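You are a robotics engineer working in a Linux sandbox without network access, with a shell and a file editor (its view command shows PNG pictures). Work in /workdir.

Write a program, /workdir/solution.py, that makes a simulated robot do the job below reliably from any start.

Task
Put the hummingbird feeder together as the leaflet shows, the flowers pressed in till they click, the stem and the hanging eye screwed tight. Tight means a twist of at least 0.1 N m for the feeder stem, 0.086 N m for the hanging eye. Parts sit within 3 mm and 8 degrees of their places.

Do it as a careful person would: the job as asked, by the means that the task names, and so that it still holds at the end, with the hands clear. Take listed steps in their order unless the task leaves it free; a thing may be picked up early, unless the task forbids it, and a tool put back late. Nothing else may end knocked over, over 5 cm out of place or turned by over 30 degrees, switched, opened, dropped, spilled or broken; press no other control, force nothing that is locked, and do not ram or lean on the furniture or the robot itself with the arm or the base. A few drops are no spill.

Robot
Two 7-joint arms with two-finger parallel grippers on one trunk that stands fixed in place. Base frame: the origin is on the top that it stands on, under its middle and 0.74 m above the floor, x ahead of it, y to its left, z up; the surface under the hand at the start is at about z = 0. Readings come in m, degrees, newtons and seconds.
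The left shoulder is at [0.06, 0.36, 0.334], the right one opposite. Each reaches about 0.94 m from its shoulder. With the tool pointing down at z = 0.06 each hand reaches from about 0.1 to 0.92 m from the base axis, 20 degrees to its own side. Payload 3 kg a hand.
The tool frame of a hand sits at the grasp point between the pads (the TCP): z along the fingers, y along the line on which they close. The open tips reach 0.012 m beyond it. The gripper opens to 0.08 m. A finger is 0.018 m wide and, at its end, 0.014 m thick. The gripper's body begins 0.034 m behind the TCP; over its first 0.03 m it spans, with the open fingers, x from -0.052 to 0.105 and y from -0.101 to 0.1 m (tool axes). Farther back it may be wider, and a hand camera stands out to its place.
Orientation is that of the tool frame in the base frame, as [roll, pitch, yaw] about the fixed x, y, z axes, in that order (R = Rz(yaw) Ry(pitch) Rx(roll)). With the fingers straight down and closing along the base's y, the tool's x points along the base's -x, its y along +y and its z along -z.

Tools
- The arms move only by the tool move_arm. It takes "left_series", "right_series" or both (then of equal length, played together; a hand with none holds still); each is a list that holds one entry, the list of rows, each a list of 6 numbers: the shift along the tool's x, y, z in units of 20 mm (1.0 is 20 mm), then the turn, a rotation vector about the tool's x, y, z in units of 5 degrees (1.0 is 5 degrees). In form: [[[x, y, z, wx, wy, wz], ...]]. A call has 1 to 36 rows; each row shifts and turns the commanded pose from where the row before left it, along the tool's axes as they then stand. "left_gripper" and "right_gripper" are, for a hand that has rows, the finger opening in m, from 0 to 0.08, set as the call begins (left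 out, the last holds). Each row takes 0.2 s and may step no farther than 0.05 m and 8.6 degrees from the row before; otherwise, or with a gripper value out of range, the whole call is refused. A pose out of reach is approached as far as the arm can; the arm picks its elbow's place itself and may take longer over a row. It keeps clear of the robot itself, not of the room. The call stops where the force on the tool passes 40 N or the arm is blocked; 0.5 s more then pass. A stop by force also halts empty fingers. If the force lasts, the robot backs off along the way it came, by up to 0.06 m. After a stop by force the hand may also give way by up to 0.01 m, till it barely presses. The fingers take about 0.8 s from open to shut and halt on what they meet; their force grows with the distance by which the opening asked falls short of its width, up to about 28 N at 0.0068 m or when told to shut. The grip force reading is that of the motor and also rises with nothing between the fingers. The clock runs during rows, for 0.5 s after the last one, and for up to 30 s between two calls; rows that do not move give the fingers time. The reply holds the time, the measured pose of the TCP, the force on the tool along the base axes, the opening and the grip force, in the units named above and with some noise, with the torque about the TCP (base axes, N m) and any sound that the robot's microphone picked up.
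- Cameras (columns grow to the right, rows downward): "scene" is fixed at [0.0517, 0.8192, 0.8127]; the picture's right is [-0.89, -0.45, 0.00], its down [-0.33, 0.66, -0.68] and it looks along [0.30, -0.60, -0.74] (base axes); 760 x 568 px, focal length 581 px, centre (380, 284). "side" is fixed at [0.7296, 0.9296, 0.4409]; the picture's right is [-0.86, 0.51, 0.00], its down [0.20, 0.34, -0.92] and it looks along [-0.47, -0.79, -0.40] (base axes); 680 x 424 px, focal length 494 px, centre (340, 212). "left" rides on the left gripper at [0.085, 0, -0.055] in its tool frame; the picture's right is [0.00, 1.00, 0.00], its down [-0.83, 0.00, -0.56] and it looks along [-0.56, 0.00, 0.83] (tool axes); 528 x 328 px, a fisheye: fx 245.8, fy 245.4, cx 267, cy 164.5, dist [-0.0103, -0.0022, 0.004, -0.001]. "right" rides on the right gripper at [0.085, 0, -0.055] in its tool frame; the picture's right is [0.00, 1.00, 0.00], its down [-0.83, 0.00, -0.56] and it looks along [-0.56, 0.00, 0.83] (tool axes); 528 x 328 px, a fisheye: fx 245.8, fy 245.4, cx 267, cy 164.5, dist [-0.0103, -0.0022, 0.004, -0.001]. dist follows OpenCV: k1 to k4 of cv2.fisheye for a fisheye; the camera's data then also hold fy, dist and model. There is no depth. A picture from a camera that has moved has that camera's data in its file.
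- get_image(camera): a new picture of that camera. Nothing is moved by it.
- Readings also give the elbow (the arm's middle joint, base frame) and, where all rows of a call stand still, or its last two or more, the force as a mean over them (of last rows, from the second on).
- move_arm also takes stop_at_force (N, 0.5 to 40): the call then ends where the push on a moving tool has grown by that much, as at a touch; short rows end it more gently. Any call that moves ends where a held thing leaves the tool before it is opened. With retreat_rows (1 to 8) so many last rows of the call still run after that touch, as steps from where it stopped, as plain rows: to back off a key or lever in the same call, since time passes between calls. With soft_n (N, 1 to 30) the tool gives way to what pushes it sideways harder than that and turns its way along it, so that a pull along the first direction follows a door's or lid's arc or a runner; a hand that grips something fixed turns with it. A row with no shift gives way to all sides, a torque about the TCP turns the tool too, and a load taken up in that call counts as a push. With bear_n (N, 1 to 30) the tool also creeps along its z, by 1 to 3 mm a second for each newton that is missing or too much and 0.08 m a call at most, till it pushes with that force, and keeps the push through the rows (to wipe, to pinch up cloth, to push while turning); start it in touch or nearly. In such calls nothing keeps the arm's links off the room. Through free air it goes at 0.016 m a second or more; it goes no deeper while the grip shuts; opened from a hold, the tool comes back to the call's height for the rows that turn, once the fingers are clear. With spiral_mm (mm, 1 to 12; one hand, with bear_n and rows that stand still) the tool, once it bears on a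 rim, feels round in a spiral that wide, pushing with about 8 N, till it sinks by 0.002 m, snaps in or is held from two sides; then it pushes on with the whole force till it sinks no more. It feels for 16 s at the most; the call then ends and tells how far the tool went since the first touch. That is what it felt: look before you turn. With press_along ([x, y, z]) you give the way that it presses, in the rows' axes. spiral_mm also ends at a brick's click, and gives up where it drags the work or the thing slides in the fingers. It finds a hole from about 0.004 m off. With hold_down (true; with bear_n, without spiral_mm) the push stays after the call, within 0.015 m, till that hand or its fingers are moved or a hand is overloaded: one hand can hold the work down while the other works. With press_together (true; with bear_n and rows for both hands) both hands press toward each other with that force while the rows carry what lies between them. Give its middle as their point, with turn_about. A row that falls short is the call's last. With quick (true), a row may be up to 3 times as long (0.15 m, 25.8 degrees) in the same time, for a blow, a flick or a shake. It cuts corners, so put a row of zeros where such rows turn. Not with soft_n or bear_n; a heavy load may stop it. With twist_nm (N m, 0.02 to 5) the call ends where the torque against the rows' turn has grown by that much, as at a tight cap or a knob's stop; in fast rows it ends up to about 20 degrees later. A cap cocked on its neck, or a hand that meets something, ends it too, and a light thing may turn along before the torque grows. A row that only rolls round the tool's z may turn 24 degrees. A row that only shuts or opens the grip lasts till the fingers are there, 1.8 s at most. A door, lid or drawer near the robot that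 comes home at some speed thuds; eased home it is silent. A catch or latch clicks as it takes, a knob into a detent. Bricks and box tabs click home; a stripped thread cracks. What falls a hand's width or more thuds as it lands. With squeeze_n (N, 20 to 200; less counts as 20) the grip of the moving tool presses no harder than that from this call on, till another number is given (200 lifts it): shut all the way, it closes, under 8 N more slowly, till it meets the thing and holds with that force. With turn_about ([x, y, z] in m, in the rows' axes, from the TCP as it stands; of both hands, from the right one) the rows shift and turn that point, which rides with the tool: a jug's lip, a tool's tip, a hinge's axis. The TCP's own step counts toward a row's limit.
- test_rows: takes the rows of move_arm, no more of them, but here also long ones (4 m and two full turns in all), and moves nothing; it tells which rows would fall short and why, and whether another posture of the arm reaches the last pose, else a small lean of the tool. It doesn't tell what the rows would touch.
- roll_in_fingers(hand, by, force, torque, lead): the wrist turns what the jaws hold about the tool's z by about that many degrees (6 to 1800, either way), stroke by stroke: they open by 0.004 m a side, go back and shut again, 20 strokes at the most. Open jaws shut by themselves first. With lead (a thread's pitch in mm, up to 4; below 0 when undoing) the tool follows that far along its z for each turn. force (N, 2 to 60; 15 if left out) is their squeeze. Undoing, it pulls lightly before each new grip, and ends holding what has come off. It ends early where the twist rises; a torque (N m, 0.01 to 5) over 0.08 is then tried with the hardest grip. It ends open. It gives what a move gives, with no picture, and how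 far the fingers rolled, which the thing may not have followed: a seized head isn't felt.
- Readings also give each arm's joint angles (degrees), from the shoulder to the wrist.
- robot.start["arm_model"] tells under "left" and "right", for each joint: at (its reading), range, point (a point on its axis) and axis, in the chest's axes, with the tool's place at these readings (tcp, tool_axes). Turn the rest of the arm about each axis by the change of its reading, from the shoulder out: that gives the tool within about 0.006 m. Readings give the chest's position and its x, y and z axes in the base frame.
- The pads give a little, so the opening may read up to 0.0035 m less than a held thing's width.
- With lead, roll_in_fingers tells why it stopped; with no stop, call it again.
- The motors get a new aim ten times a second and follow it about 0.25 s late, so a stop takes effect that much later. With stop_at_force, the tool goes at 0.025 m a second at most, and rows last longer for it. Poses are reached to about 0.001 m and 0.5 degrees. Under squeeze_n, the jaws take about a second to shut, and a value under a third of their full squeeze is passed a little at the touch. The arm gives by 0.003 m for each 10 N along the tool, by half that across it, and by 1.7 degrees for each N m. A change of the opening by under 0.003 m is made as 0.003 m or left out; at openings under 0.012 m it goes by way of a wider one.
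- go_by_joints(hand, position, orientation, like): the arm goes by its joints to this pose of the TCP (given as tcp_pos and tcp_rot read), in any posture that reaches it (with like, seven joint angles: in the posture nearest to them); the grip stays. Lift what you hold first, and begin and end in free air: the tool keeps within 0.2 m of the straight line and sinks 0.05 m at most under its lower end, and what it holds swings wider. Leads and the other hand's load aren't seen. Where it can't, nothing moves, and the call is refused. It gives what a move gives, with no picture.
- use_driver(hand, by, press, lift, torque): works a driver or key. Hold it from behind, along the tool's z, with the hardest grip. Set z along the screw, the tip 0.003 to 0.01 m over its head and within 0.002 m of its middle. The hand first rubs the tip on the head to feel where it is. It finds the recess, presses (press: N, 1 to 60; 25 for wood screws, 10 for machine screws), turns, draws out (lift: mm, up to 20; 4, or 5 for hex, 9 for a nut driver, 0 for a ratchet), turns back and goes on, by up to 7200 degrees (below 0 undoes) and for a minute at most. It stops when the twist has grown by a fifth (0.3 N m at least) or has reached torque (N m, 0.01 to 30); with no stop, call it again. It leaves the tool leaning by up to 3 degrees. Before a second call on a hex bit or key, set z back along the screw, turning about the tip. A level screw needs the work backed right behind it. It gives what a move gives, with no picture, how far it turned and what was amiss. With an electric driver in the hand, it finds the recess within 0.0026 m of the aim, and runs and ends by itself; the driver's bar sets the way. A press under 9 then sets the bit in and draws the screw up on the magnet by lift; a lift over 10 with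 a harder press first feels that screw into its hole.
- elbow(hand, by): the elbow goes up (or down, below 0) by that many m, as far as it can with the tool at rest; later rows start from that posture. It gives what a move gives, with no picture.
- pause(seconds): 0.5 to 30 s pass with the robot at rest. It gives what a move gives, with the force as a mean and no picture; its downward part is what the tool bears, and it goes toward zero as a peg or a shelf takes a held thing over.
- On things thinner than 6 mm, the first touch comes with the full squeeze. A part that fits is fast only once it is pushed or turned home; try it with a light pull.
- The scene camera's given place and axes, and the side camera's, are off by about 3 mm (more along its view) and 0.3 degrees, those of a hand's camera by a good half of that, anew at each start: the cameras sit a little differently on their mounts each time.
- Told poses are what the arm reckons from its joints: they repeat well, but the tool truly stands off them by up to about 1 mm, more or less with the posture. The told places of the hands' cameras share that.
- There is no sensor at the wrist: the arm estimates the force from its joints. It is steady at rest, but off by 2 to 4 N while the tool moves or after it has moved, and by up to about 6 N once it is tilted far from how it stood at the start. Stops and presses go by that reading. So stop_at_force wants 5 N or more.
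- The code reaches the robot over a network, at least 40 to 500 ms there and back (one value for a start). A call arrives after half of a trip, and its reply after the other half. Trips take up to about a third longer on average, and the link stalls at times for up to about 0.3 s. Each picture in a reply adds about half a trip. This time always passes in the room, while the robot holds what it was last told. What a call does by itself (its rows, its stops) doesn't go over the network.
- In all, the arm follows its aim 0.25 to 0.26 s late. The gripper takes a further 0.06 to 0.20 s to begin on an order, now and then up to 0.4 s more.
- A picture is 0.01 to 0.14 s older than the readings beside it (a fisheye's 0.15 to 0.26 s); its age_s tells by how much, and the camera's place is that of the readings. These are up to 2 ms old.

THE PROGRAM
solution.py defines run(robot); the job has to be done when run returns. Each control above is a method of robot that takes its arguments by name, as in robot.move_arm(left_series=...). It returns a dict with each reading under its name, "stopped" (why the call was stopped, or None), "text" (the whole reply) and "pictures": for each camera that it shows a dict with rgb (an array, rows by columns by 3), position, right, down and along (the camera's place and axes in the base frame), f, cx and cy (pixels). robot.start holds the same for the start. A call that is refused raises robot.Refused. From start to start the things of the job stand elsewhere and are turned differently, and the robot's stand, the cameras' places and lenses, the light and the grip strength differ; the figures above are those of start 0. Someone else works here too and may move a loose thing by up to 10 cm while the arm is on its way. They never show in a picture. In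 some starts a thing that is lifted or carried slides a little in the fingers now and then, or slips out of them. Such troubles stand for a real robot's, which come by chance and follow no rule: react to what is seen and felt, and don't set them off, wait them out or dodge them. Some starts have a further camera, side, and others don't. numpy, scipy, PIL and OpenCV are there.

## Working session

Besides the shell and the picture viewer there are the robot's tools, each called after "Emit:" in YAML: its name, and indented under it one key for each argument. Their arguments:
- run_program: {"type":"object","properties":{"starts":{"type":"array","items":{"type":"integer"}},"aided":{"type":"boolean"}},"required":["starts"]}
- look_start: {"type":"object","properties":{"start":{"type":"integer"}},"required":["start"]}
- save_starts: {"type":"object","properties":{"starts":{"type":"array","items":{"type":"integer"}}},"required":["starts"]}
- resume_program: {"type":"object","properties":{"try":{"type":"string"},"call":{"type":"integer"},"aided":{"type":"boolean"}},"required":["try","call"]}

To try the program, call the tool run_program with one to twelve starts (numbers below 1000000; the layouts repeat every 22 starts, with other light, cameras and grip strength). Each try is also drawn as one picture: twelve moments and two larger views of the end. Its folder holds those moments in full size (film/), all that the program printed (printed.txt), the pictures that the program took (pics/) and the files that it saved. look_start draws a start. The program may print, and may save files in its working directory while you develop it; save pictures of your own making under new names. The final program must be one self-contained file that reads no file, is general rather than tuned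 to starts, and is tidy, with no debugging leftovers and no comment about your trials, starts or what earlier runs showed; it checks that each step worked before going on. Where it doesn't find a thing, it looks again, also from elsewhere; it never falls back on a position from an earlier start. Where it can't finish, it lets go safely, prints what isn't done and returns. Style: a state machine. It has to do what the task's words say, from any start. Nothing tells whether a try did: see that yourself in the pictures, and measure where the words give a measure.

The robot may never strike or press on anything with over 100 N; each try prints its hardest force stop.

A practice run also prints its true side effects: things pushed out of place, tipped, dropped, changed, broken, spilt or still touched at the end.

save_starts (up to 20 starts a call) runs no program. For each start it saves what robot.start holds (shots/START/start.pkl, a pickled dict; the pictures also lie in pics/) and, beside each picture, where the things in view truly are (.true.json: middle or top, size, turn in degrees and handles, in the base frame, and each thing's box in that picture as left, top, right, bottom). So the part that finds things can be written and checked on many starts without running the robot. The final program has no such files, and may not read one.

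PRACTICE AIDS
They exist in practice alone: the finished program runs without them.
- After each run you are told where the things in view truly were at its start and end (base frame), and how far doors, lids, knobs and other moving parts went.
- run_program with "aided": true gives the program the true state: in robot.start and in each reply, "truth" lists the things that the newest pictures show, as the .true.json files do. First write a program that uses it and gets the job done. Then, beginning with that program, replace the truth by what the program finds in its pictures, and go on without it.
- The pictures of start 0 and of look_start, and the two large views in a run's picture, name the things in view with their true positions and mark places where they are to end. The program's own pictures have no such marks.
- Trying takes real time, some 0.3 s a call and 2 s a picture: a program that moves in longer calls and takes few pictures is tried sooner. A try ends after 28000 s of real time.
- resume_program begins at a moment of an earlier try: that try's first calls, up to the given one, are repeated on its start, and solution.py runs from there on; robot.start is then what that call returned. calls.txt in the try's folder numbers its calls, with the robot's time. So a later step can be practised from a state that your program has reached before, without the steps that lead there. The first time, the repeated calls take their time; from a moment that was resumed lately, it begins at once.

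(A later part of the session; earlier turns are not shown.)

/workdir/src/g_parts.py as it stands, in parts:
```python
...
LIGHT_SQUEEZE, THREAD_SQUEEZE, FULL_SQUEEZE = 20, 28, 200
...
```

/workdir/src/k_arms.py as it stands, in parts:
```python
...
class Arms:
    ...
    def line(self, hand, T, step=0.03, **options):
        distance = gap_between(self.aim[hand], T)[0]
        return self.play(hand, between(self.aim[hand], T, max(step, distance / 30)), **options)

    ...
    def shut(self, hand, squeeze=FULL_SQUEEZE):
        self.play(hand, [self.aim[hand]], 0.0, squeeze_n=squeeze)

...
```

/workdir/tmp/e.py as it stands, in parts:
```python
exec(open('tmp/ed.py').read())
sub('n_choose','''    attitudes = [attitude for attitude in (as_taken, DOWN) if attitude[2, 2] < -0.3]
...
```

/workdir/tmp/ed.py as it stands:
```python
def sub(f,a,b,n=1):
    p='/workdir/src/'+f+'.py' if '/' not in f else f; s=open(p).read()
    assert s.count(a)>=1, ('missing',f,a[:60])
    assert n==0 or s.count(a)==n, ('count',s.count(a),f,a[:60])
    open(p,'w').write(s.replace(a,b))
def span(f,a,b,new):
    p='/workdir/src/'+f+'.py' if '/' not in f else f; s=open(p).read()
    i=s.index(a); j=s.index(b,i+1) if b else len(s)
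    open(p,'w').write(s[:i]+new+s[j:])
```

```bash
cd /workdir && sed -n 1,345p src/p_job.py
```

```text
# --------------------------------------------------------------------------------------------
# The job
# --------------------------------------------------------------------------------------------

OVERLOOKS = {"left": [(0.3, 0.58, 0), (0.42, 0.36, 0), (0.42, 0.0, 0), (0.28, 0.12, 0)],
             "right": [(0.3, -0.58, 0), (0.42, -0.36, 0), (0.28, -0.12, 0)]}
BESIDE_ROBOT = {"left": [(0.04, 0.74, 90), (0.17, 0.7, 60), (0.28, 0.14, -50)],
                "right": [(0.04, -0.74, -90), (0.17, -0.7, -60), (0.28, -0.14, 50)]}
ROUND_FEEDER = np.array([(0.1, -0.1, 0), (0.1, 0.1, 0), (0.0, 0.0, 0)])
OTHER_PLACES = [(0, 0, 0), (0.06, 0.05, 0), (-0.02, -0.05, 0), (0.12, -0.03, 0)]
FAR_VIEWS = [(0.22, 50, 1.5), (0.28, 45, 2.0), (0.26, 60, 2.2), (0.36, 42, 3.0)]
TOP_VIEWS = [(0.2, 5, 0), (0.24, 5, 0.3), (0.22, 20, 0.4), (0.22, 35, 0.8), (0.3, 25, 1.4),
             *FAR_VIEWS]
SIDE_VIEWS = [(0.15, 34, 0), (0.17, 20, 0.3), (0.17, 50, 0.3), (0.22, 34, 0.6), (0.26, 20, 1.0),
              *FAR_VIEWS]
LOW_VIEWS = [(0.19, 68, 0), (0.22, 68, 0.2), (0.26, 70, 0.5), (0.22, 55, 0.6), (0.26, 55, 0.9),
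             (0.31, 65, 1.2), (0.3, 76, 1.4), (0.36, 72, 1.8), (0.43, 74, 2.6)]
SLIDES = [(0, 8, 0), (0, -4, 0), *product((-3, 0, 3), (0, 3), (-12, 0, 12))]
ON_TABLE = (3, 3, 1, 0.2, 0.2, 2)
ROUND_HOLE = sorted((np.array([i + j % 2 / 2, 0.87 * j, 0]) * 1.3 * MM
                     for i, j in product(range(-4, 5), range(-2, 3))),
                    key=lambda offset: np.hypot(offset[0], 1.8 * offset[1]))[:31]
FIRM_PUSH, LIGHT_PUSH, PULL = 4.5 * MM, 0.8 * MM, 8 * MM
GENTLE_STEP = 3.5 * MM
FLOWER_PUSHES = np.array([4, 9, 11, 14, 17]) * MM
PATIENCE = 80


class State(Enum):
    SURVEY = auto()
    CHOOSE = auto()
    SLIDE_BASIN = auto()
    INSPECT = auto()
    FETCH = auto()
    MAKE_ROOM = auto()
    RAKE = auto()
    PUT_DOWN = auto()
    HAND_OVER = auto()
    ALIGN = auto()
    INSERT = auto()
    START_THREAD = auto()
    RELEASE = auto()
    CHECK = auto()
    SCREW = auto()
    TIGHTEN = auto()
    CHECK_SCREW = auto()
    REVIEW = auto()
    RECOVER = auto()
    FINISH = auto()
    DONE = auto()


class Job:
    """The state machine. Each state is a method that returns the next state."""

    def __init__(self, robot):
        self.rig = Rig(robot)
        self.arms, self.world = self.rig.arms, self.rig.world
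        self.state = State.SURVEY
        self.thing = self.hand = self.seating = None
        self.watching = False
        self.views, self.poor_views, self.troubles = [], [], []
        self.surveys = self.slides = self.clearings = self.effort = 0
        self.facing = self.setback = None
        self.steps_at_review = STEPS

    def run(self):
        while self.state is not State.DONE:
            self.effort += 1
            if self.effort == PATIENCE:
                self.state = State.FINISH
            try:
                self.state = getattr(self, self.state.name.lower())()
            except (Setback, ValueError, IndexError) as setback:
                again = isinstance(setback, NoWay) and str(setback) != self.setback
                self.setback = str(setback)
                if self.effort >= PATIENCE:
                    self.state = State.DONE
                elif not again:
                    self.state = State.RECOVER

    @property
    def step(self):
        return self.world.steps_left()[0]

    @property
    def load(self):
        return self.rig.load[self.hand]

    def survey(self):
        """Looks over the table, and beside the robot too if the next part is missing. With a part
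        in one hand, the other one only looks for the feeder."""
        world = self.world
        if not self.surveys:
            for hand in HANDS:
                T = self.arms.tool(hand)
                self.arms.line(hand, moved(T, UP * (0.4 - T[2, 3])))
        self.surveys += 1
        if any(self.rig.load.values()):
            world.locate_feeder(world.chart(self.look_over_feeder(OTHER[self.hand])))
            return State.CHOOSE
        views = self.look_over(OVERLOOKS)
        world.survey(views)
        if self.facing is None:
            self.facing = heading(world.basin[:, 0])
        if world.steps_left() and not self.unfinished() and not self.options():
            world.survey(views + self.look_over(BESIDE_ROBOT))
        return State.CHOOSE

    def look_over(self, places):
        """Pictures from high above these places, each time a little off in another way."""
        rig, views = self.rig, []
        offset = np.array(OTHER_PLACES[(self.surveys - 1) % len(OTHER_PLACES)])
        for hand in places:
            rig.park(OTHER[hand])
            for place in places[hand]:
                reach = rig.reach(rig.space(hand), overlook(*(place + offset)))
                if reach and rig.try_travel(hand, reach):
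                    views.append(rig.look(hand))
        if len(views) < 2:
            raise Setback("the arms find no place to look from")
        return views

    def look_over_feeder(self, hand):
        return self.look_over({hand: (*self.world.basin[:2, 3], 0) + ROUND_FEEDER})

    def options(self):
        return [thing for thing in self.world.loose if self.step.part in thing.kinds]

    def unfinished(self):
        """The part that stands on its thread and is not yet tight, if there is one."""
        return next((thing for thing in self.world.seated if not thing.fast), None)

    def choose(self):
        """Goes on with the part in hand, or picks the loose thing that is likeliest to serve."""
        world = self.world
        if any(self.rig.load.values()):
            fit_to_seat = self.load.thing.part is self.step.part and self.load.setbacks < 3
            return State.ALIGN if fit_to_seat else State.PUT_DOWN
        if world.steps_left() != self.steps_at_review:
            return State.REVIEW
        if not world.steps_left():
            return State.FINISH
        world.stuck, self.thing = None, self.unfinished()
        if self.thing:
            return State.SCREW if self.thing.to_turn > 0 else State.TIGHTEN
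        if cramping(world.basin[:2, 3]) > 0.025 and self.slides < 3 and not world.count(COVERS):
            return State.SLIDE_BASIN
        if not self.options():
            raise Setback(f"no {self.step.part.name} is to be seen")
        self.thing = min(self.options(), key=lambda thing: (
            self.troubles_with(thing) + np.linalg.norm(thing.centre - world.basin[:3, 3])))
        return State.INSPECT

    def slide_basin(self):
        """Slides the basin away from the robot, so that the hands get to all its sockets."""
        rig, arms, world = self.rig, self.arms, self.world
        self.slides += 1
        plan = plan_slide(rig)
        if plan is None:
            return State.CHOOSE
        hand = self.hand = plan.hand
        rig.park(OTHER[hand])
        rig.travel(hand, plan.reach)
        fit = best_fit(BASIN, [world.basin], [rig.look(hand)], world.known([BASIN]))
        if fit.support < 0.4:
            raise Setback("the basin cannot be made out")
        self.close_on(BASINS, fit.T @ plan.grip.T, plan.opening)
        arms.line(hand, moved(arms.aim[hand], plan.way), stop_at_force=15)
        self.let_go(plan.opening)
        return State.SURVEY

    def troubles_with(self, thing):
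        return sum(np.linalg.norm(thing.centre - place) < 0.03 for place in self.troubles)

    def look_at(self, thing, choices, unlike=()):
        """A picture of the thing by the handier camera, from elsewhere than those other views."""
        rig, centre, screens = self.rig, thing.centre, self.world.known([thing])
        reaches = {hand: rig.viewpoint(rig.own_space(hand), centre, choices, screens,
                                       lambda eye: likeness(eye, centre, unlike)) for hand in HANDS}
        hand = min(HANDS, key=lambda hand: reaches[hand].cost + 0.7 * rig.is_parked(hand)
                   if reaches[hand] else np.inf)
        rig.park(OTHER[hand])
        rig.travel(hand, reaches[hand])
        return rig.look(hand)

    def inspect(self):
        """Finds out from two sides how the thing and its neighbours lie."""
        world, thing = self.world, self.thing
        farther = 0.0 if thing.small else 0.06
        self.views = []
        for choices in (TOP_VIEWS, SIDE_VIEWS):
            self.views.append(self.look_at(thing, [(d + farther, *more) for d, *more in choices],
                                           self.views + self.poor_views[-4:]))
            if len(self.views) == 1:
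                world.restock(self.views, thing.centre)
                if thing not in world.loose:
                    return State.CHOOSE
        near = [other for other in world.loose if other is not thing and other.small
                and np.linalg.norm((other.centre - thing.centre)[:2]) < 0.1 + farther]
        found = world.identify(thing, self.views)
        if sum(world.identify(other, self.views) for other in near) and not found:
            found = world.identify(thing, self.views)
        self.poor_views = [] if found and len(thing.kinds) == 1 else self.poor_views + self.views
        if not found:
            raise Setback(f"the {thing.part.name} cannot be made out")
        if world.stuck or (thing.part is self.step.part and not self.accept()):
            return State.FETCH
        self.troubles.append(thing.centre)
        return State.CHOOSE

    def fetch(self):
        """Takes the thing, after a last look from just above it."""
        rig, arms, world, thing = self.rig, self.arms, self.world, self.thing
        plan = plan_fetch(rig, self.step, thing)
        if plan is None:
            return State.MAKE_ROOM
        hand = self.hand = plan.hand
        rig.park(OTHER[hand])
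        rig.travel(hand, plan.reach)
        views, blockers = [rig.look(hand)] + self.views, world.known([thing])
        fit = refine([Fit(thing.part.shape, thing.T, (3, 3, 0.7, 2, 2, 4))], views, blockers, slack=1)
        T = fit.T @ plan.grip.T
        rig.failed_poses.append((hand, T))
        if fit.supports[0] < 0.6 and appraise(fit, thing.part, views[:1], blockers).purities[0] < 0.3:
            self.troubles.append(thing.centre)
            return State.INSPECT
        self.close_on(thing.part, T, plan.opening)
        world.loose.remove(thing)
        rig.load[hand] = Load(thing, inv(arms.tool(hand)) @ fit.T, arms.opening(hand))
        low, high = way_up(thing, T, plan.rise)
        arms.line(hand, low)
        arms.line(hand, high, squeeze_n=FULL_SQUEEZE)
        rig.check_hold(hand)
        rig.failed_poses.pop()
        as_planned = (-3 * MM < arms.opening(hand) - plan.grip.width < 2 * MM
                      and self.find_load([rig.look(hand)]).supports.max() > 0.4)
        return {plan_seat: State.ALIGN, plan_meeting: State.HAND_OVER, plan_sweep: State.RAKE,
                plan_laying: State.PUT_DOWN}[plan.onward if as_planned else plan_laying]

    def close_on(self, part, T, opening):
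        """Brings the fingers round the part, to this tool pose, and shuts them lightly, since they
        may wedge it against the table."""
        arms, hand = self.arms, self.hand
        arms.line(hand, T @ shift(z=-0.03), opening=opening)
        arms.line(hand, T, stop_at_force=10)
        if gap_between(arms.tool(hand), T)[0] > 4 * MM:
            raise Setback(f"the fingers met something at the {part.name}")
        arms.shut(hand, LIGHT_SQUEEZE)
        if arms.opening(hand) < 1.5 * MM:
            raise Setback(f"the fingers missed the {part.name}")

    def make_room(self):
        """No hand can take the thing. Its fellows go first, which may clear the way; after that
        its neighbours are laid elsewhere, and the stem is fetched to rake it out."""
        world, thing = self.world, self.thing
        gaps = {other: shape_gap(as_balls([thing.centre], 0), [other.body()])
                for other in world.loose if other is not thing}
        helpful = [other for other in sorted(gaps, key=gaps.get)
                   if gaps[other] < 0.03 or other.part is STEMS]
        if world.stuck or not helpful:
            raise Setback(f"there is no room to take the {thing.part.name}")
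        self.troubles.append(thing.centre)
        if self.troubles_with(thing) < 2:
            return State.CHOOSE
        world.stuck, self.thing = thing, helpful[self.clearings % len(helpful)]
        self.clearings += 1
        return State.INSPECT

    def rake(self):
        """Pushes the stuck thing into the open with the nut of the stem."""
        rig, arms, hand, stuck = self.rig, self.arms, self.hand, self.world.stuck
        plan = plan_sweep(rig, self.step, hand, self.load)
        if plan:
            planned = self.load.T
            rig.park(OTHER[hand])
            rig.travel(hand, plan.reach)
            self.find_load([rig.look(hand)])
            slid = plan.poses[0][:3, :3] @ (self.load.T - planned)[:3, 3]
            for T in plan.poses:
                if not arms.line(hand, moved(T, -slid), stop_at_force=12):
                    break
            short = np.linalg.norm((plan.poses[-1] - arms.aim[hand])[:2, 3])
            stuck.T, stuck.posed = pose(stuck.centre + plan.way * max(plan.length - short, 0)), False
            rig.failed_poses.append((hand, plan.nut))
            arms.line(hand, lifted(arms.aim[hand]))
            rig.check_hold(hand)
            self.find_load([rig.look(hand)])
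        return State.PUT_DOWN

    def find_load(self, views):
        """Corrects the pose of the part in the hand, which may have slid or turned there; gives
        its pose in the first view."""
        tool, load, blockers = self.arms.tool(self.hand), self.load, self.world.known()

        def slid(x=0, z=0, degrees=0):
            T = shift(x * MM, 0, z * MM) @ turn(1, degrees) @ load.T
            return refine([load.expect(tool, T, SLID)], views, blockers, slack=1.5)

        fit, other = refine([load.fit(tool)], views, blockers, slack=1.5), slid()
        if max(fit.supports.min(), other.supports.min()) < 0.6:
            other = max([other] + [slid(*guess) for guess in SLIDES], key=Fit.merit)
        if other.merit() > 1.3 * fit.merit() and other.supports.max() > 0.4:
            fit, load.taken = other, inv(tool) @ other.T
        if fit.supports.max() > 0.4:
            load.T = inv(tool) @ fit.T
        return fit

    def put_down(self):
        """Lays the part down in the open, from where it can be taken in a better way."""
        rig, arms, hand, load = self.rig, self.arms, self.hand, self.load
        plan = plan_laying(rig, self.step, hand, load)
        if plan is None:
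            raise Setback(f"there is no room to lay the {load.thing.part.name} down")
        rig.park(OTHER[hand])
        rig.travel(hand, plan.reach)
        arms.line(hand, moved(plan.T, UP * 0.015))
        arms.line(hand, plan.T, stop_at_force=8)
        arms.grip(hand, plan.opening)
        rig.load[hand] = self.world.stuck = None
        thing = self.thing = load.thing
        thing.T = arms.tool(hand) @ load.T
        if thing.small:
            thing.T, thing.posed = pose(thing.centre), False
        self.world.loose.append(thing)
        rig.layings.append(thing.centre[:2])
        arms.line(hand, arms.aim[hand] @ shift(z=-WITHDRAW))
        arms.line(hand, moved(arms.aim[hand], UP * 0.03), opening=WIDE_OPEN)
        return State.INSPECT

    def hand_over(self):
        """Passes the part to the other hand, which takes it by its upper end."""
        rig, arms, giver, load = self.rig, self.arms, self.hand, self.load
        plan = plan_meeting(rig, self.step, giver, load)
        if plan is None:
            return State.PUT_DOWN
        taker = plan.hand
        rig.park(taker)
        rig.travel(giver, plan.giving)
        rig.travel(taker, plan.reach)
        for back in (0.03, 0.0):
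            fit = self.find_load([rig.look(taker), rig.look(giver)])
            if fit.supports.max() < 0.4:
```

```bash
cd /workdir && sed -n 345,690p src/p_job.py
```

```text
            if fit.supports.max() < 0.4:
                raise Setback(f"the {load.thing.part.name} cannot be made out in the hand")
            T = fit.T @ plan.grip.T
            if not arms.line(taker, T @ shift(z=-back), opening=plan.opening, stop_at_force=8):
                raise Setback(f"the fingers met something at the {load.thing.part.name}")
        arms.shut(taker)
        if not -4 * MM < arms.opening(taker) - plan.grip.width < 3 * MM:
            raise Setback(f"the fingers missed the {load.thing.part.name}")
        arms.grip(giver, load.width + 9 * MM)
        rig.load[giver] = None
        rig.load[taker] = Load(load.thing, inv(arms.tool(taker)) @ fit.T, arms.opening(taker))
        self.hand = taker
        arms.line(giver, arms.aim[giver] @ shift(z=-STANDOFF))
        arms.grip(giver, WIDE_OPEN)
        rig.check_hold(taker)
        self.find_load([rig.look(taker), rig.look(giver)])
        return State.RAKE if self.world.stuck else State.ALIGN

    def seat_pose(self, height):
        """The tool pose that holds the part so far above its seat."""
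        seat = self.world.base(self.step) @ self.seating.place
        if self.step.spins is ANY_SPIN:
            seat = seat @ turn(2, heading((inv(seat) @ self.arms.tool(self.hand) @ self.load.T)[:, 0]))
        return moved(seat @ inv(self.load.T), UP * height)

    def align(self):
        """Brings the part over its place; both cameras tell how it stands to that place."""
        rig, arms, world, step, hand = self.rig, self.arms, self.world, self.step, self.hand
        self.seating = plan_seat(rig, step, hand, self.load)
        if self.seating is None:
            return State.HAND_OVER
        rig.park(OTHER[hand])
        rig.travel(hand, self.seating.reach)
        entry = moved(world.base(step) @ self.seating.place, UP * (step.depth + 3 * MM))[:3, 3]
        if step.thread:
            arms.wind(hand, entry, min(20 - arms.wrist_room(hand, -1), -1))
        self.watch(entry)
        for height in (HOVER, 0.008):
            arms.line(hand, self.seat_pose(step.depth + height))
            rig.check_hold(hand)
            self.measure()
        arms.line(hand, self.seat_pose(step.depth + 3 * MM))
        return State.INSERT

    def watch(self, entry):
        """Puts the other hand's camera where it sees the point from the side."""
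        rig, hand = self.rig, self.hand
        space = rig.space(OTHER[hand])
        way = [self.seat_pose(z) for z in np.linspace(self.seating.slide, self.step.depth + HOVER, 4)]
        holder = [body for T in way for body in hand_shapes(T, self.seating.opening)]
        space.other_hand += holder + [(PALM, way[0] @ shift(z=-WITHDRAW))]
        if self.step.thread:
            space.other_hand += [(PALM, wound(way[0], entry, a)) for a in range(30, 360, 30)]
        low = self.seat_pose(self.step.depth)
        own = unit((apply(low, CAMERA_MOUNT[:3, 3]) - entry) * (1, 1, 0))
        for _ in range(9):
            reach = rig.viewpoint(
                space, entry, LOW_VIEWS, self.world.known() + hand_shapes(low, self.load.width),
                lambda eye: (1.5 * (own @ unit((eye - entry) * (1, 1, 0))) ** 2
                             + likeness(eye, entry, self.poor_views[-2:])))
            in_view = reach is not None and reach.cost < 7
            self.watching = in_view and rig.try_travel(OTHER[hand], reach)
            if self.watching or not in_view:
                break

    def both_views(self):
        hands = (self.hand, OTHER[self.hand]) if self.watching else (self.hand,)
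        return [self.rig.look(hand) for hand in hands]

    def fit_with_base(self, fit, views):
        """Refines the fit of the part together with one of its base, which it gives."""
        shape = self.step.base
        under = Fit(shape, self.world.base(self.step), ON_TABLE)
        refine([fit, under], views, [body for body in self.world.known([self.thing])
                                     if body[0] is not shape], slack=1.5)
        return under

    def measure(self):
        """Corrects the pose of the part in the hand and that of the feeder by new pictures."""
        views = self.both_views()
        self.find_load(views)
        tool = self.arms.tool(self.hand)
        held = self.load.fit(tool)
        under = self.fit_with_base(held, views)
        if held.supports.max() < 0.2 or (under.supports.max() < 0.28 and self.step.base is BASIN):
            self.poor_views += views[1:]
            raise Setback(f"the {self.step.part.name} and its place cannot be made out")
        if held.supports.max() > 0.4:
            self.load.T = inv(tool) @ held.T
        if under.supports.max() > 0.4 or self.step.base is BASIN:
            self.world.move_feeder(under.T @ inv(under.guess), held.T[:3, 3])
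        else:
            self.world.follow_feeder(views)

    def height(self):
        """How far above its seat the part in the hand is."""
        return self.arms.tool(self.hand)[2, 3] - self.seat_pose(0)[2, 3]

    def insert(self):
        """Lowers the part into its place. If it meets the rim, it feels for the hole round it,
        farthest along the pads, where the part may have slid. A thread is tried in any case."""
        arms, step, hand = self.arms, self.step, self.hand
        arms.clicks, clear = 0, step.depth + 3 * MM
        offsets = apply(turn(2, heading(arms.aim[hand][:, 1]) - 90), ROUND_HOLE + ROUND_HOLE[:1])
        for number, offset in enumerate(offsets):
            if number:
                clear = max(clear, self.height() + 3 * MM)
                arms.play(hand, [moved(arms.aim[hand], UP * 3 * MM),
                                 moved(self.seat_pose(clear), offset)])
                if number % 6 == 0:
                    self.measure()
                    arms.line(hand, moved(self.seat_pose(clear), offset))
            bottom = moved(self.seat_pose(self.seating.slide or -4 * MM), offset)
            arms.line(hand, bottom, GENTLE_STEP, stop_at_force=10)
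            self.rig.check_hold(hand)
            entered = self.press_home() if step.part is FLOWERS else self.height() < step.entered
            if entered or (step.thread and number == len(ROUND_HOLE)):
                self.load.T = moved(self.load.T, -offset @ arms.aim[hand][:3, :3])
                return State.START_THREAD if step.thread else State.RELEASE
        raise Setback(f"the {step.part.name} does not go into its place")

    def press_home(self):
        """Presses the flower down till it clicks; tells whether it did. Once its peg is in the
        port, it is pressed harder and harder, and taken anew in case it is wedged."""
        arms, hand = self.arms, self.hand
        for number, push in enumerate(FLOWER_PUSHES):
            if arms.clicks or (number and self.height() > self.step.entered):
                break
            if number > 1:
                arms.press(hand, 0)
                arms.grip(hand, self.load.width + 4 * MM)
                arms.shut(hand)
            arms.press(hand, push)
        arms.press(hand, 0)
        return arms.clicks > 0

    def stroke(self, axis, degrees, push, **options):
        """Turns the part in the fingers clockwise; the push keeps the feeder from turning along.
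        Tells by how many degrees the hand went."""
        arms, hand = self.arms, self.hand
        arms.line(hand, moved(arms.aim[hand], -UP * push))
        turned = arms.wind(hand, axis, degrees, PITCH, **options)
        arms.relax(hand)
        return turned

    def start_thread(self):
        """Gives the part its first stroke. If the thread has caught, the feeder comes along when
        the part is pulled up a little."""
        arms, world, step, hand = self.arms, self.world, self.step, self.hand
        turned = self.stroke((arms.aim[hand] @ self.load.T)[:3, 3], arms.wrist_room(hand, 1),
                             FIRM_PUSH)
        low, base = arms.aim[hand], world.base(step)
        arms.line(hand, moved(low, UP * PULL))
        views, blockers = self.both_views(), [b for b in world.known() if b[0] is not step.base]
        fit = max((refine([Fit(step.base, moved(base, UP * z), (1.5, 1.5, 3, 1, 1, 2))], views,
                          blockers, slack=1.5) for z in (0, PULL)), key=Fit.merit)
        if fit.supports.max() > 0.4 and fit.T[2, 3] - base[2, 3] < 0.35 * PULL:
            raise Setback(f"the thread of the {step.part.name} has not caught")
        arms.line(hand, low)
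        self.load.thing.fast, self.load.thing.to_turn = False, step.thread.degrees + 30 - turned
        return State.RELEASE

    def release(self):
        """Lets go and draws the hand back."""
        arms, hand, load = self.arms, self.hand, self.load
        self.thing, load.thing.T = load.thing, self.seat_pose(0) @ load.T
        self.rig.load[hand] = None
        (self.world.loose if self.thing.fast else self.world.seated).append(self.thing)
        self.let_go(self.seating.opening)
        self.seating = None
        return State.CHECK if self.thing.fast else State.SCREW

    def let_go(self, opening):
        arms, hand = self.arms, self.hand
        arms.grip(hand, opening)
        arms.line(hand, arms.aim[hand] @ shift(z=-WITHDRAW))
        arms.line(hand, moved(arms.aim[hand], UP * 0.02), opening=WIDE_OPEN)

    def check(self):
        """Looks whether the part sits in its place; if that is in doubt, it is inspected."""
        fit = Fit(self.thing.part.shape, self.thing.T, (3, 3, 3, 5, 5, 5))
        under = self.fit_with_base(fit, self.both_views())
        if under.supports.max() > 0.4:
            self.world.move_feeder(under.T @ inv(under.guess), fit.T[:3, 3])
        self.thing.T = fit.T
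        return State.CHOOSE if fit.supports.max() > 0.45 and self.accept() else State.INSPECT

    def accept(self):
        """Counts the thing as seated if it is; tells whether."""
        if self.thing.part is not self.step.part or not self.world.seat(self.thing, self.step):
            return False
        self.note_progress()
        return True

    def note_progress(self):
        self.effort = self.clearings = 0
        self.poor_views, self.rig.layings = [], []

    def come_to_thread(self, candidates):
        """Puts the open fingers round the part that stands on its thread."""
        rig, thing = self.rig, self.thing
        plan = plan_turning(rig, thing, candidates)
        if plan is None:
            raise Setback(f"there is no room to turn the {thing.part.name}")
        hand = self.hand = plan.hand
        rig.park(OTHER[hand])
        rig.travel(hand, plan.reach)
        for back in (0.03, 0.0):
            self.centre_fingers(plan, back)
        return plan

    def centre_fingers(self, plan, back=0.0):
        """Looks where the feeder stands now, and brings the fingers to their grip at the spin that
        the hand has, or that far short of it."""
        arms, hand, thing = self.arms, self.hand, self.thing
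        self.world.follow_feeder([self.rig.look(hand)])
        arms.aim[hand] = arms.tool(hand)
        T = moved(thing.T @ plan.grip.T, UP * PITCH * max(thing.to_turn, 0) / 360)
        T = wound(T, thing.T[:3, 3], heading(T[:, 1]) - heading(arms.aim[hand][:, 1]))
        if not arms.line(hand, T @ shift(z=-back), opening=plan.opening, stop_at_force=10):
            raise Setback(f"the fingers met something at the {thing.part.name}")

    def shut_on_thread(self, plan):
        self.arms.shut(self.hand, THREAD_SQUEEZE)
        if not -4 * MM < self.arms.opening(self.hand) - plan.grip.width < 3 * MM:
            raise Setback(f"the fingers missed the {self.thing.part.name}")

    def screw(self):
        """Runs the part down its thread, stroke by stroke."""
        arms, thing = self.arms, self.thing
        plan = self.come_to_thread(self.step.thread.running)
        hand = plan.hand
        while thing.to_turn > 0:
            lacking = thing.to_turn + 10 - arms.wrist_room(hand, 1)
            if lacking > 0:
                arms.wind(hand, thing.T[:3, 3], -min(lacking, arms.wrist_room(hand, -1)), step=20)
                self.centre_fingers(plan)
            self.shut_on_thread(plan)
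            turned = self.stroke(thing.T[:3, 3], min(thing.to_turn + 1, arms.wrist_room(hand, 1)),
                                 FIRM_PUSH)
            thing.to_turn -= turned
            arms.grip(hand, plan.opening)
            if thing.to_turn > 0 and turned < 20:
                raise Setback(f"the hand has no room to turn the {thing.part.name}")
        self.let_go(plan.opening)
        return State.TIGHTEN

    def tighten(self):
        """At the end of its thread the part takes the feeder along under a light push. It is then
        turned under a firm push till the pads slip, and the feeder is set back as it faced."""
        arms, world, thing = self.arms, self.world, self.thing
        plan = self.come_to_thread(self.step.thread.firm)
        hand, axis = plan.hand, thing.T[:3, 3]
        self.shut_on_thread(plan)
        arms.line(hand, moved(arms.aim[hand], -UP * LIGHT_PUSH))
        for _ in range(2):
            arms.wind(hand, axis, 24, PITCH, step=4)
            if world.follow_feeder([self.rig.look(hand)]) > 3:
                break
        else:
            thing.to_turn = 120.0
            arms.relax(hand)
            self.let_go(plan.opening)
            return State.SCREW
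        self.stroke(thing.T[:3, 3], 22, FIRM_PUSH - LIGHT_PUSH, step=3)
        world.follow_feeder([self.rig.look(hand)])
        strayed, axis = min(wrap(self.facing - heading(world.basin[:, 0])), 60), thing.T[:3, 3]
        if strayed > 8:
            arms.line(hand, moved(arms.aim[hand], UP * PULL / 2))
            world.move_feeder(wound(np.eye(4), axis, arms.wind(hand, axis, -strayed, step=4)), axis)
            arms.line(hand, moved(arms.aim[hand], -UP * PULL / 2))
        self.let_go(plan.opening)
        return State.CHECK_SCREW

    def check_screw(self):
        """Looks from the side whether the tight part has come down to its seat."""
        world, thing = self.world, self.thing
        world.follow_feeder([self.rig.look(self.hand)])
        view = self.look_at(thing, LOW_VIEWS, self.poor_views[-4:])
        fits = [Fit(thing.part.shape, thing.T @ turn(2, a), (1.5, 1.5, 3, 1, 1, 20))
                for a in range(0, max(thing.part.period, 1), 30)]
        fit, under = max(((fit, self.fit_with_base(fit, [view])) for fit in fits),
                         key=lambda pair: pair[0].merit())
        proud = (inv(under.T @ self.step.places[0]) @ fit.T)[2, 3]
        if fit.support < 0.3 or proud > 2.2 * MM:
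            self.poor_views.append(view)
            thing.to_turn = 120.0
            raise Setback(f"the {thing.part.name} is not seen to be down on its seat")
        thing.fast = True
        self.note_progress()
        return State.CHOOSE

    def review(self):
        """After each step, looks whether the perches, which nothing holds down, are still there."""
        self.steps_at_review = self.world.steps_left()
        nearer = "left" if self.world.basin[1, 3] > 0 else "right"
        lost = self.world.lost_perches(self.look_over_feeder(nearer))
        return State.SURVEY if lost else State.CHOOSE

    def recover(self):
        """Draws both hands back from whatever they are at, to look at everything anew. With a part
        in hand, every other try goes without that."""
        rig, arms = self.rig, self.arms
        if self.thing:
            self.troubles.append(self.thing.centre)
        for hand in sorted(HANDS, key=lambda hand: rig.load[hand] is not None):
            load, T = rig.load[hand], arms.tool(hand)
            if load:
                load.setbacks += 1
                rise = 0.03 * (T[2, 3] < 0.3)
                if self.seating:
                    rig.failed_poses.append((hand, self.seat_pose(0)))
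                    rise = max(rise, self.step.depth + HOVER - self.height())
                arms.line(hand, moved(T, UP * rise))
            elif not rig.is_parked(hand):
                arms.relax(hand)
                arms.grip(hand, arms.opening(hand) + 8 * MM)
                arms.line(hand, T @ shift(z=-WITHDRAW), stop_at_force=15)
                arms.grip(hand, WIDE_OPEN)
        self.seating = self.world.stuck = None
        at_once = any(load and load.setbacks % 2 for load in rig.load.values())
        return State.CHOOSE if at_once else State.SURVEY

    def finish(self):
        """Tells what is not done, lays down what is still held, and takes the hands clear."""
        for step in self.world.steps_left():
            print(f"Not done: {len(step.places) - self.world.count(step.part)} x {step.part.name}")
        if self.world.steps_left():
            print(f"The last setback: {self.setback}")
        self.effort = PATIENCE
        if any(self.rig.load.values()):
            with suppress(Setback):
                self.put_down()
        if any(self.rig.load.values()):
            T = self.arms.tool(self.hand)
            self.arms.line(self.hand, moved(T, -UP * T[2, 3]), stop_at_force=8)
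            self.rig.load[self.hand] = None
            self.let_go(self.arms.opening(self.hand) + 9 * MM)
        for hand in HANDS:
            with suppress(Setback):
                self.rig.park(hand)
        return State.DONE


def run(robot):
    Job(robot).run()
```

```bash
cd /workdir && grep -n "def way_up" -A16 src/n_choose.py; grep -n "SQUEEZE" src/*.py; cat src/m_rig.py
```

```text
104:def way_up(thing, T, rise):
105-    """The tool poses that lift the thing: first just off the table, and aslant if it lies so close
106-    to a shoulder that it would catch on the arm."""
107-    outward = min((thing.centre[:2] - shoulder(hand) for hand in HANDS), key=np.linalg.norm)
108-    lack = max(4 * MM - sleeve_gap(apply(thing.T, thing.part.shape.cloud)), 0)
109-    clear = moved(T, np.append(lack * unit(outward), 0))
110-    return [lifted(clear, 8 * MM + lack), lifted(clear, rise)]
111-
112-
113-def ways_onward(rig, thing):
114-    """What can be done with the thing once it is taken, the best first: (the planner for that,
115-    a function that gives the grips, how many grips are enough to compare)."""
116-    every = thing.part.grips
117-    fitting = [grip for grip in every if grip.fitting]
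118-    laying = [(plan_laying, lambda: every + pinches(thing) if thing.small else every, 4)]
119-    if rig.world.stuck and thing.part is not STEMS:
120-        return laying
src/g_parts.py:119:LIGHT_SQUEEZE, THREAD_SQUEEZE, FULL_SQUEEZE = 20, 28, 200
src/k_arms.py:64:    def shut(self, hand, squeeze=FULL_SQUEEZE):
src/p_job.py:235:        arms.line(hand, high, squeeze_n=FULL_SQUEEZE)
src/p_job.py:251:        arms.shut(hand, LIGHT_SQUEEZE)
src/p_job.py:568:        self.arms.shut(self.hand, THREAD_SQUEEZE)


# --------------------------------------------------------------------------------------------
# The arms in the room: safe moves and looks
# --------------------------------------------------------------------------------------------

PARKING = {"left": (0.3, 0.58), "right": (0.3, -0.58)}
AS_TAKEN, SLID = (0.8, 0.8, 0.6, 0.6, 0.6, 3), (2, 0.5, 2, 0.8, 6, 3)


def overlook(x, y, yaw=0):
    """The tool pose whose camera looks down on this place from high up."""
    return (shift(x, y, 0.46) @ turn(2, yaw) @ turn(1, CAMERA_SLANT - 5) @ DOWN
            @ pose(-CAMERA_MOUNT[:3, 3]))


class Load:
    """A thing in a hand, its pose in the tool frame now and as it was taken, and the opening that
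    held it at first."""

    def __init__(self, thing, T, width):
        self.thing, self.T, self.taken, self.width = thing, T, T, width
        self.setbacks = 0

    def body(self):
        return self.thing.part.shape, self.T

    def expect(self, tool, T, sigma):
        """A fit that expects the thing at this pose in the tool frame. The spin of a part that is
        nearly round is never well known."""
        part = self.thing.part
        fit = Fit(part.shape, tool @ T, sigma, tool[:3, :3])
        if 0 < part.period < 360:
            fit.stiffness[3:, 3:] @= np.eye(3) - 0.85 * np.outer(fit.T[:3, 2], fit.T[:3, 2])
        return fit

    def fit(self, tool):
        """A fit that expects the thing to sit in the fingers as it was taken."""
        fit = self.expect(tool, self.taken, AS_TAKEN)
        fit.T = tool @ self.T
        return fit


class Rig:
    def __init__(self, robot):
        self.arms, self.world = Arms(robot), World()
        self.load = dict.fromkeys(HANDS)
        self.shunned = {hand: [] for hand in HANDS}
        self.failed_poses, self.layings = [], []
        self.parking = {}
        for hand in HANDS:
            options = postures(hand, overlook(*PARKING[hand]))
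            self.parking[hand] = Reach(options[np.argmin(posture_cost(options))], 0.0)

    def hand_bodies(self, hand):
        T, load = self.arms.tool(hand), self.load[hand]
        return hand_shapes(T, self.arms.opening(hand)) + (
            [(load.body()[0], T @ load.T)] if load else [])

    def space(self, hand, without=(), other_joints=None, other_opening=WIDE_OPEN):
        """The room for this arm, with the other one as it stands, or in the given posture."""
        other = OTHER[hand]
        if other_joints is None:
            other_joints, bodies = self.arms.joints(other), self.hand_bodies(other)
        else:
            bodies = hand_shapes(tool_pose(other, other_joints), other_opening)
        return Space(hand, self.world.obstacles(without), self.world.wall,
                     robot_balls(other, other_joints, WIDE_OPEN)[0], bodies)

    def own_space(self, hand, without=()):
        """The room for this arm once the other one is parked."""
        return self.space(hand, without, self.parking[OTHER[hand]].joints)

    def dislike(self, hand):
        """A cost for postures like those to which no way was found."""
        return lambda joints: sum(5.0 * (np.abs(joints - bad).max(axis=1) < 30)
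                                  for bad in self.shunned[hand])

    def failures(self, hand, T):
        """How often the hand has been at about this pose in vain."""
        return sum(hand == other and np.less(gap_between(T, F), (0.015, 25)).all()
                   for other, F in self.failed_poses)

    def reach(self, space, start, ends=(), opening=WIDE_OPEN, load=None, **options):
        return find_reach(space, self.arms.joints(space.hand), start, list(ends), opening, load,
                          self.dislike(space.hand), **options)

    def viewpoint(self, space, point, choices, screens, penalty=None):
        return find_view(space, self.arms.joints(space.hand), point, choices, screens, penalty,
                         self.dislike(space.hand))

    def try_travel(self, hand, reach):
        """Goes through free air to the posture of the reach; tells whether there was a way."""
        arms, load = self.arms, self.load[hand]
        if np.abs(reach.joints - arms.joints(hand)).max() < 1:
            return True
        refused = []
        while len(refused) < 4:
            route = find_route(self.space(hand), arms.joints(hand), reach.joints,
                               arms.opening(hand), load and load.body(), refused)
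            if route is None:
                break
            for goal in route:
                leg = np.array([arms.joints(hand), goal])
                if not all(self.swing(hand, joints) for joints in short_legs(hand, *leg)):
                    refused.append(leg)
                    break
            else:
                return True
        self.shunned[hand].append(reach.joints)
        return False

    def travel(self, hand, reach):
        if reach is None or not self.try_travel(hand, reach):
            raise NoWay(f"the {hand} arm has no way for its next move")

    def swing(self, hand, joints):
        """Goes to the posture by the joints; tells whether the robot agreed to."""
        if not self.arms.swing(hand, joints):
            return False
        self.check_hold(hand)
        if self.arms.reply["stopped"]:
            raise Setback(f"the {hand} arm was stopped: {self.arms.reply['stopped']}")
        return True

    def check_hold(self, hand):
        load = self.load[hand]
        if load and self.arms.opening(hand) < min(0.4 * load.width, 2 * MM):
            self.load[hand] = None
            raise Setback(f"the {load.thing.part.name} has left the fingers")

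    def is_parked(self, hand):
        return gap_between(self.arms.tool(hand), overlook(*PARKING[hand]))[0] < 0.01

    def park(self, hand):
        """Takes the arm out of the way; if the other one blocks it, that one goes first."""
        if not self.is_parked(hand) and not self.try_travel(hand, self.parking[hand]):
            self.travel(OTHER[hand], self.parking[OTHER[hand]])
            self.travel(hand, self.parking[hand])

    def look(self, hand):
        """A picture of that hand's camera, taken at rest."""
        arms, other = self.arms, OTHER[hand]
        picture = arms.picture(hand)
        blockers = [(PALM_BODY, arms.tool(hand)), (PALM, arms.tool(other)), *FIXTURES,
                    *((FINGER_SHADOW, arms.tool(h) @ F)
                      for h in HANDS for F in finger_poses(arms.opening(h)))]
        balls = np.concatenate([robot_balls(h, arms.joints(h), WIDE_OPEN)[0] for h in HANDS])
        return View(picture, arms.tool(hand) @ arms.mount[hand], blockers, balls)
```

```bash
cd /workdir && cp -r src tmp/src_043 && python - <<'E'
exec(open('tmp/ed.py').read())
sub('p_job',"""        arms.line(hand, high, squeeze_n=FULL_SQUEEZE)
""","""        arms.shut(hand)
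        arms.line(hand, high)
""")
E
tmp/build.sh tmp/z_dev.py && python -c "import solution"
cat tmp/build.sh; cat tmp/z_dev.py | head -80
```

```text
3213 solution.py
#!/bin/bash
# usage: build.sh [extra files] -> solution.py ; SNAP="try call" embeds the state saved at that call
cd /workdir; cat src/[a-y]_*.py "$@" > solution.py
if [ -n "$SNAP" ]; then python - $SNAP >> solution.py <<'PY'
import sys,pickle,zlib,base64
f=open(f'/workdir/runs/{sys.argv[1]}/events.pkl','rb'); got=None
try:
    while True:
        n,tag,b=pickle.load(f)
        if n==int(sys.argv[2]) and tag.startswith('state') and (len(sys.argv)<4 or sys.argv[3] in tag) and got is None: got=(tag,b)
except EOFError: pass
print('SNAP =',(int(sys.argv[2]),base64.b64encode(zlib.compress(got[1])).decode())); print(got[0],file=sys.stderr)
PY
fi
python -m py_compile solution.py && wc -l solution.py


# ---- dev harness
import pickle, time, io, base64, zlib, traceback, os
np.set_printoptions(precision=2, suppress=True, linewidth=200)
NAMED = {k: v for k, v in list(globals().items()) if isinstance(v, (Shape, Part))}
for _p in (PERCHES, FLOWERS, COVERS, STEMS, GUARDS, BEADS, MOATS, EYES):
    NAMED.update({f"{_p.name}#{i}": g for i, g in enumerate(_p.grips)})
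for _k, _t in (("stemthread", STEM_THREAD), ("eyethread", EYE_THREAD)):
    NAMED.update({f"{_k}#{i}": g for i, g in enumerate(_t.running + _t.firm)})
NAMED.update({f"step{i}": s for i, s in enumerate(STEPS)}); NAMED.update({f"state{s.name}": s for s in State})
CLASSES = {k: v for k, v in list(globals().items()) if isinstance(v, type) and v.__module__ == Job.__module__}
NAMED.update(CLASSES)
IDS = {id(v): k for k, v in NAMED.items()}
class _P(pickle.Pickler):
    def persistent_id(self, o):
        if DEV.get("robot") is not None and o is DEV["robot"]: return "robot"
        if id(o) in IDS: return IDS[id(o)]
        if isinstance(o, View): return ("view", dict(o.__dict__, rgb=o.rgb.astype(np.uint8), cues={}))
        if isinstance(o, dict) and "pictures" in o and o["pictures"]: return ("dict", {k: v for k, v in o.items() if k != "pictures"})
class _U(pickle.Unpickler):
    def persistent_load(self, k):
        if k == "robot": return DEV.get("robot")
        if isinstance(k, tuple):
            if k[0] == "dict": return k[1]
            v = View.__new__(View); v.__dict__.update(k[1]); v.rgb = v.rgb.astype(np.float32); return v
        return NAMED[k]
def dumps(o): f = io.BytesIO(); _P(f).dump(o); return f.getvalue()
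def loads(b): return _U(io.BytesIO(b)).load()
DEV = dict(n=0, t=0, job=None)
def log(*a):
    if DEV.get("robot") is None: return print(*a)
    with open("log.txt", "a") as f: print(f"[{DEV['n']} {DEV['t']:.0f}s]", *a, file=f)
def keep(tag, o):
    if DEV.get("robot") is None: return
    with open("events.pkl", "ab") as f: pickle.dump((DEV["n"], tag, dumps(o)), f)
_call = Arms.call
def _logged(self, control, **kw):
    try: r = _call(self, control, **kw)
    except Setback as e:
        log("REFUSED", e, kw.get("hand"), self.joints(kw["hand"]) if "hand" in kw else "", np.round(kw.get("like", 0))); raise
    DEV["n"] += 1; DEV["t"] = r.get("t", DEV["t"])
    if r.get("truth"): DEV["truth"] = r["truth"]
    if control == "test_rows" and "fall short" in r["text"]: log("TEST", r["text"][:200])
    if control not in ("get_image", "test_rows"):
        h = kw.get("hand") or next((x for x in HANDS if x + "_series" in kw), None)
        opts = {k: (round(v, 4) if isinstance(v, float) else v) for k, v in kw.items() if k not in ("hand", "position", "orientation", "like") and "series" not in k}
        extra = {k: v for k, v in r.items() if k not in ("t", "text", "pictures", "truth", "stopped") and "joints allow" not in k and not any(k.endswith(e) for e in ("tcp_pos", "tcp_rot", "ft_force", "wrist_torque", "finger_gap", "gripper_force", "joint angles", "elbow", "mean force")) and not k.startswith("chest")}
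        with open("moves.txt", "a") as f:
            print(DEV["n"], control, h or "", opts, *((np.array(r[h + "_tcp_pos"]) * 1000, "F", np.array(r[h + "_ft_force"]), "M", np.array(r[h + "_wrist_torque"]), "gap %.1f" % (r[h + "_finger_gap"] * 1000), r[h + "_gripper_force"]) if h else ()), (r["stopped"] or "")[:70], extra or "", file=f)
        with open("texts.txt", "a") as f: print(DEV["n"], r.get("text"), file=f)
    return r
Arms.call = _logged
_refine = refine
def refine(fits, views, blockers=(), *a, **k):
    r = _refine(fits, views, blockers, *a, **k)
    job = DEV["job"]
    if job and job.state.name in ("ALIGN", "CHECK", "FETCH", "HAND_OVER", "INSERT", "START_THREAD", "SCREW", "RELEASE", "RAKE", "TIGHTEN", "CHECK_SCREW") and fits[0].stiffness[0, 0] != 1 / (8 * MM):
        log("  fit", *(f"| {IDS.get(id(f.shape))} d{f.drift()[:3] * 1000} r{np.degrees(f.drift()[3:])} sup{f.supports} n{f.counts}" for f in fits))
        keep("fit", (fits, views, blockers))
    return r
def _wrap(name):
    inner = getattr(Job, name)
    def method(self):
        keep("state " + name, self); c = time.process_time()
        try:
            nxt = inner(self)
        except Exception as e:
            DEV.setdefault("setbacks", []).append(f"{DEV['n']} {name}: {e}")
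            log(name.upper(), "SETBACK", e, "" if isinstance(e, Setback) else traceback.format_exc()); raise
        log(name.upper(), "->", nxt.name, (self.thing.part.name, self.thing.centre.round(3), "tilt %.0f" % angle(self.thing.T[:3, 2], UP)) if name == "inspect" and self.thing else (self.hand if name == "fetch" else ""), "cpu %.0f" % (time.process_time() - c))
        return nxt
    setattr(Job, name, method)
def instrument():
    for s in State:
        if hasattr(Job, s.name.lower()): _wrap(s.name.lower())
_survey = World.survey
def _survey2(self, views, *a, **k):
    keep("survey", views); r = _survey(self, views, *a, **k)
    log("  survey", [(t.part.name[-6:], *(t.centre[:2] * 1000).round().astype(int).tolist()) for t in self.loose]); return r
```

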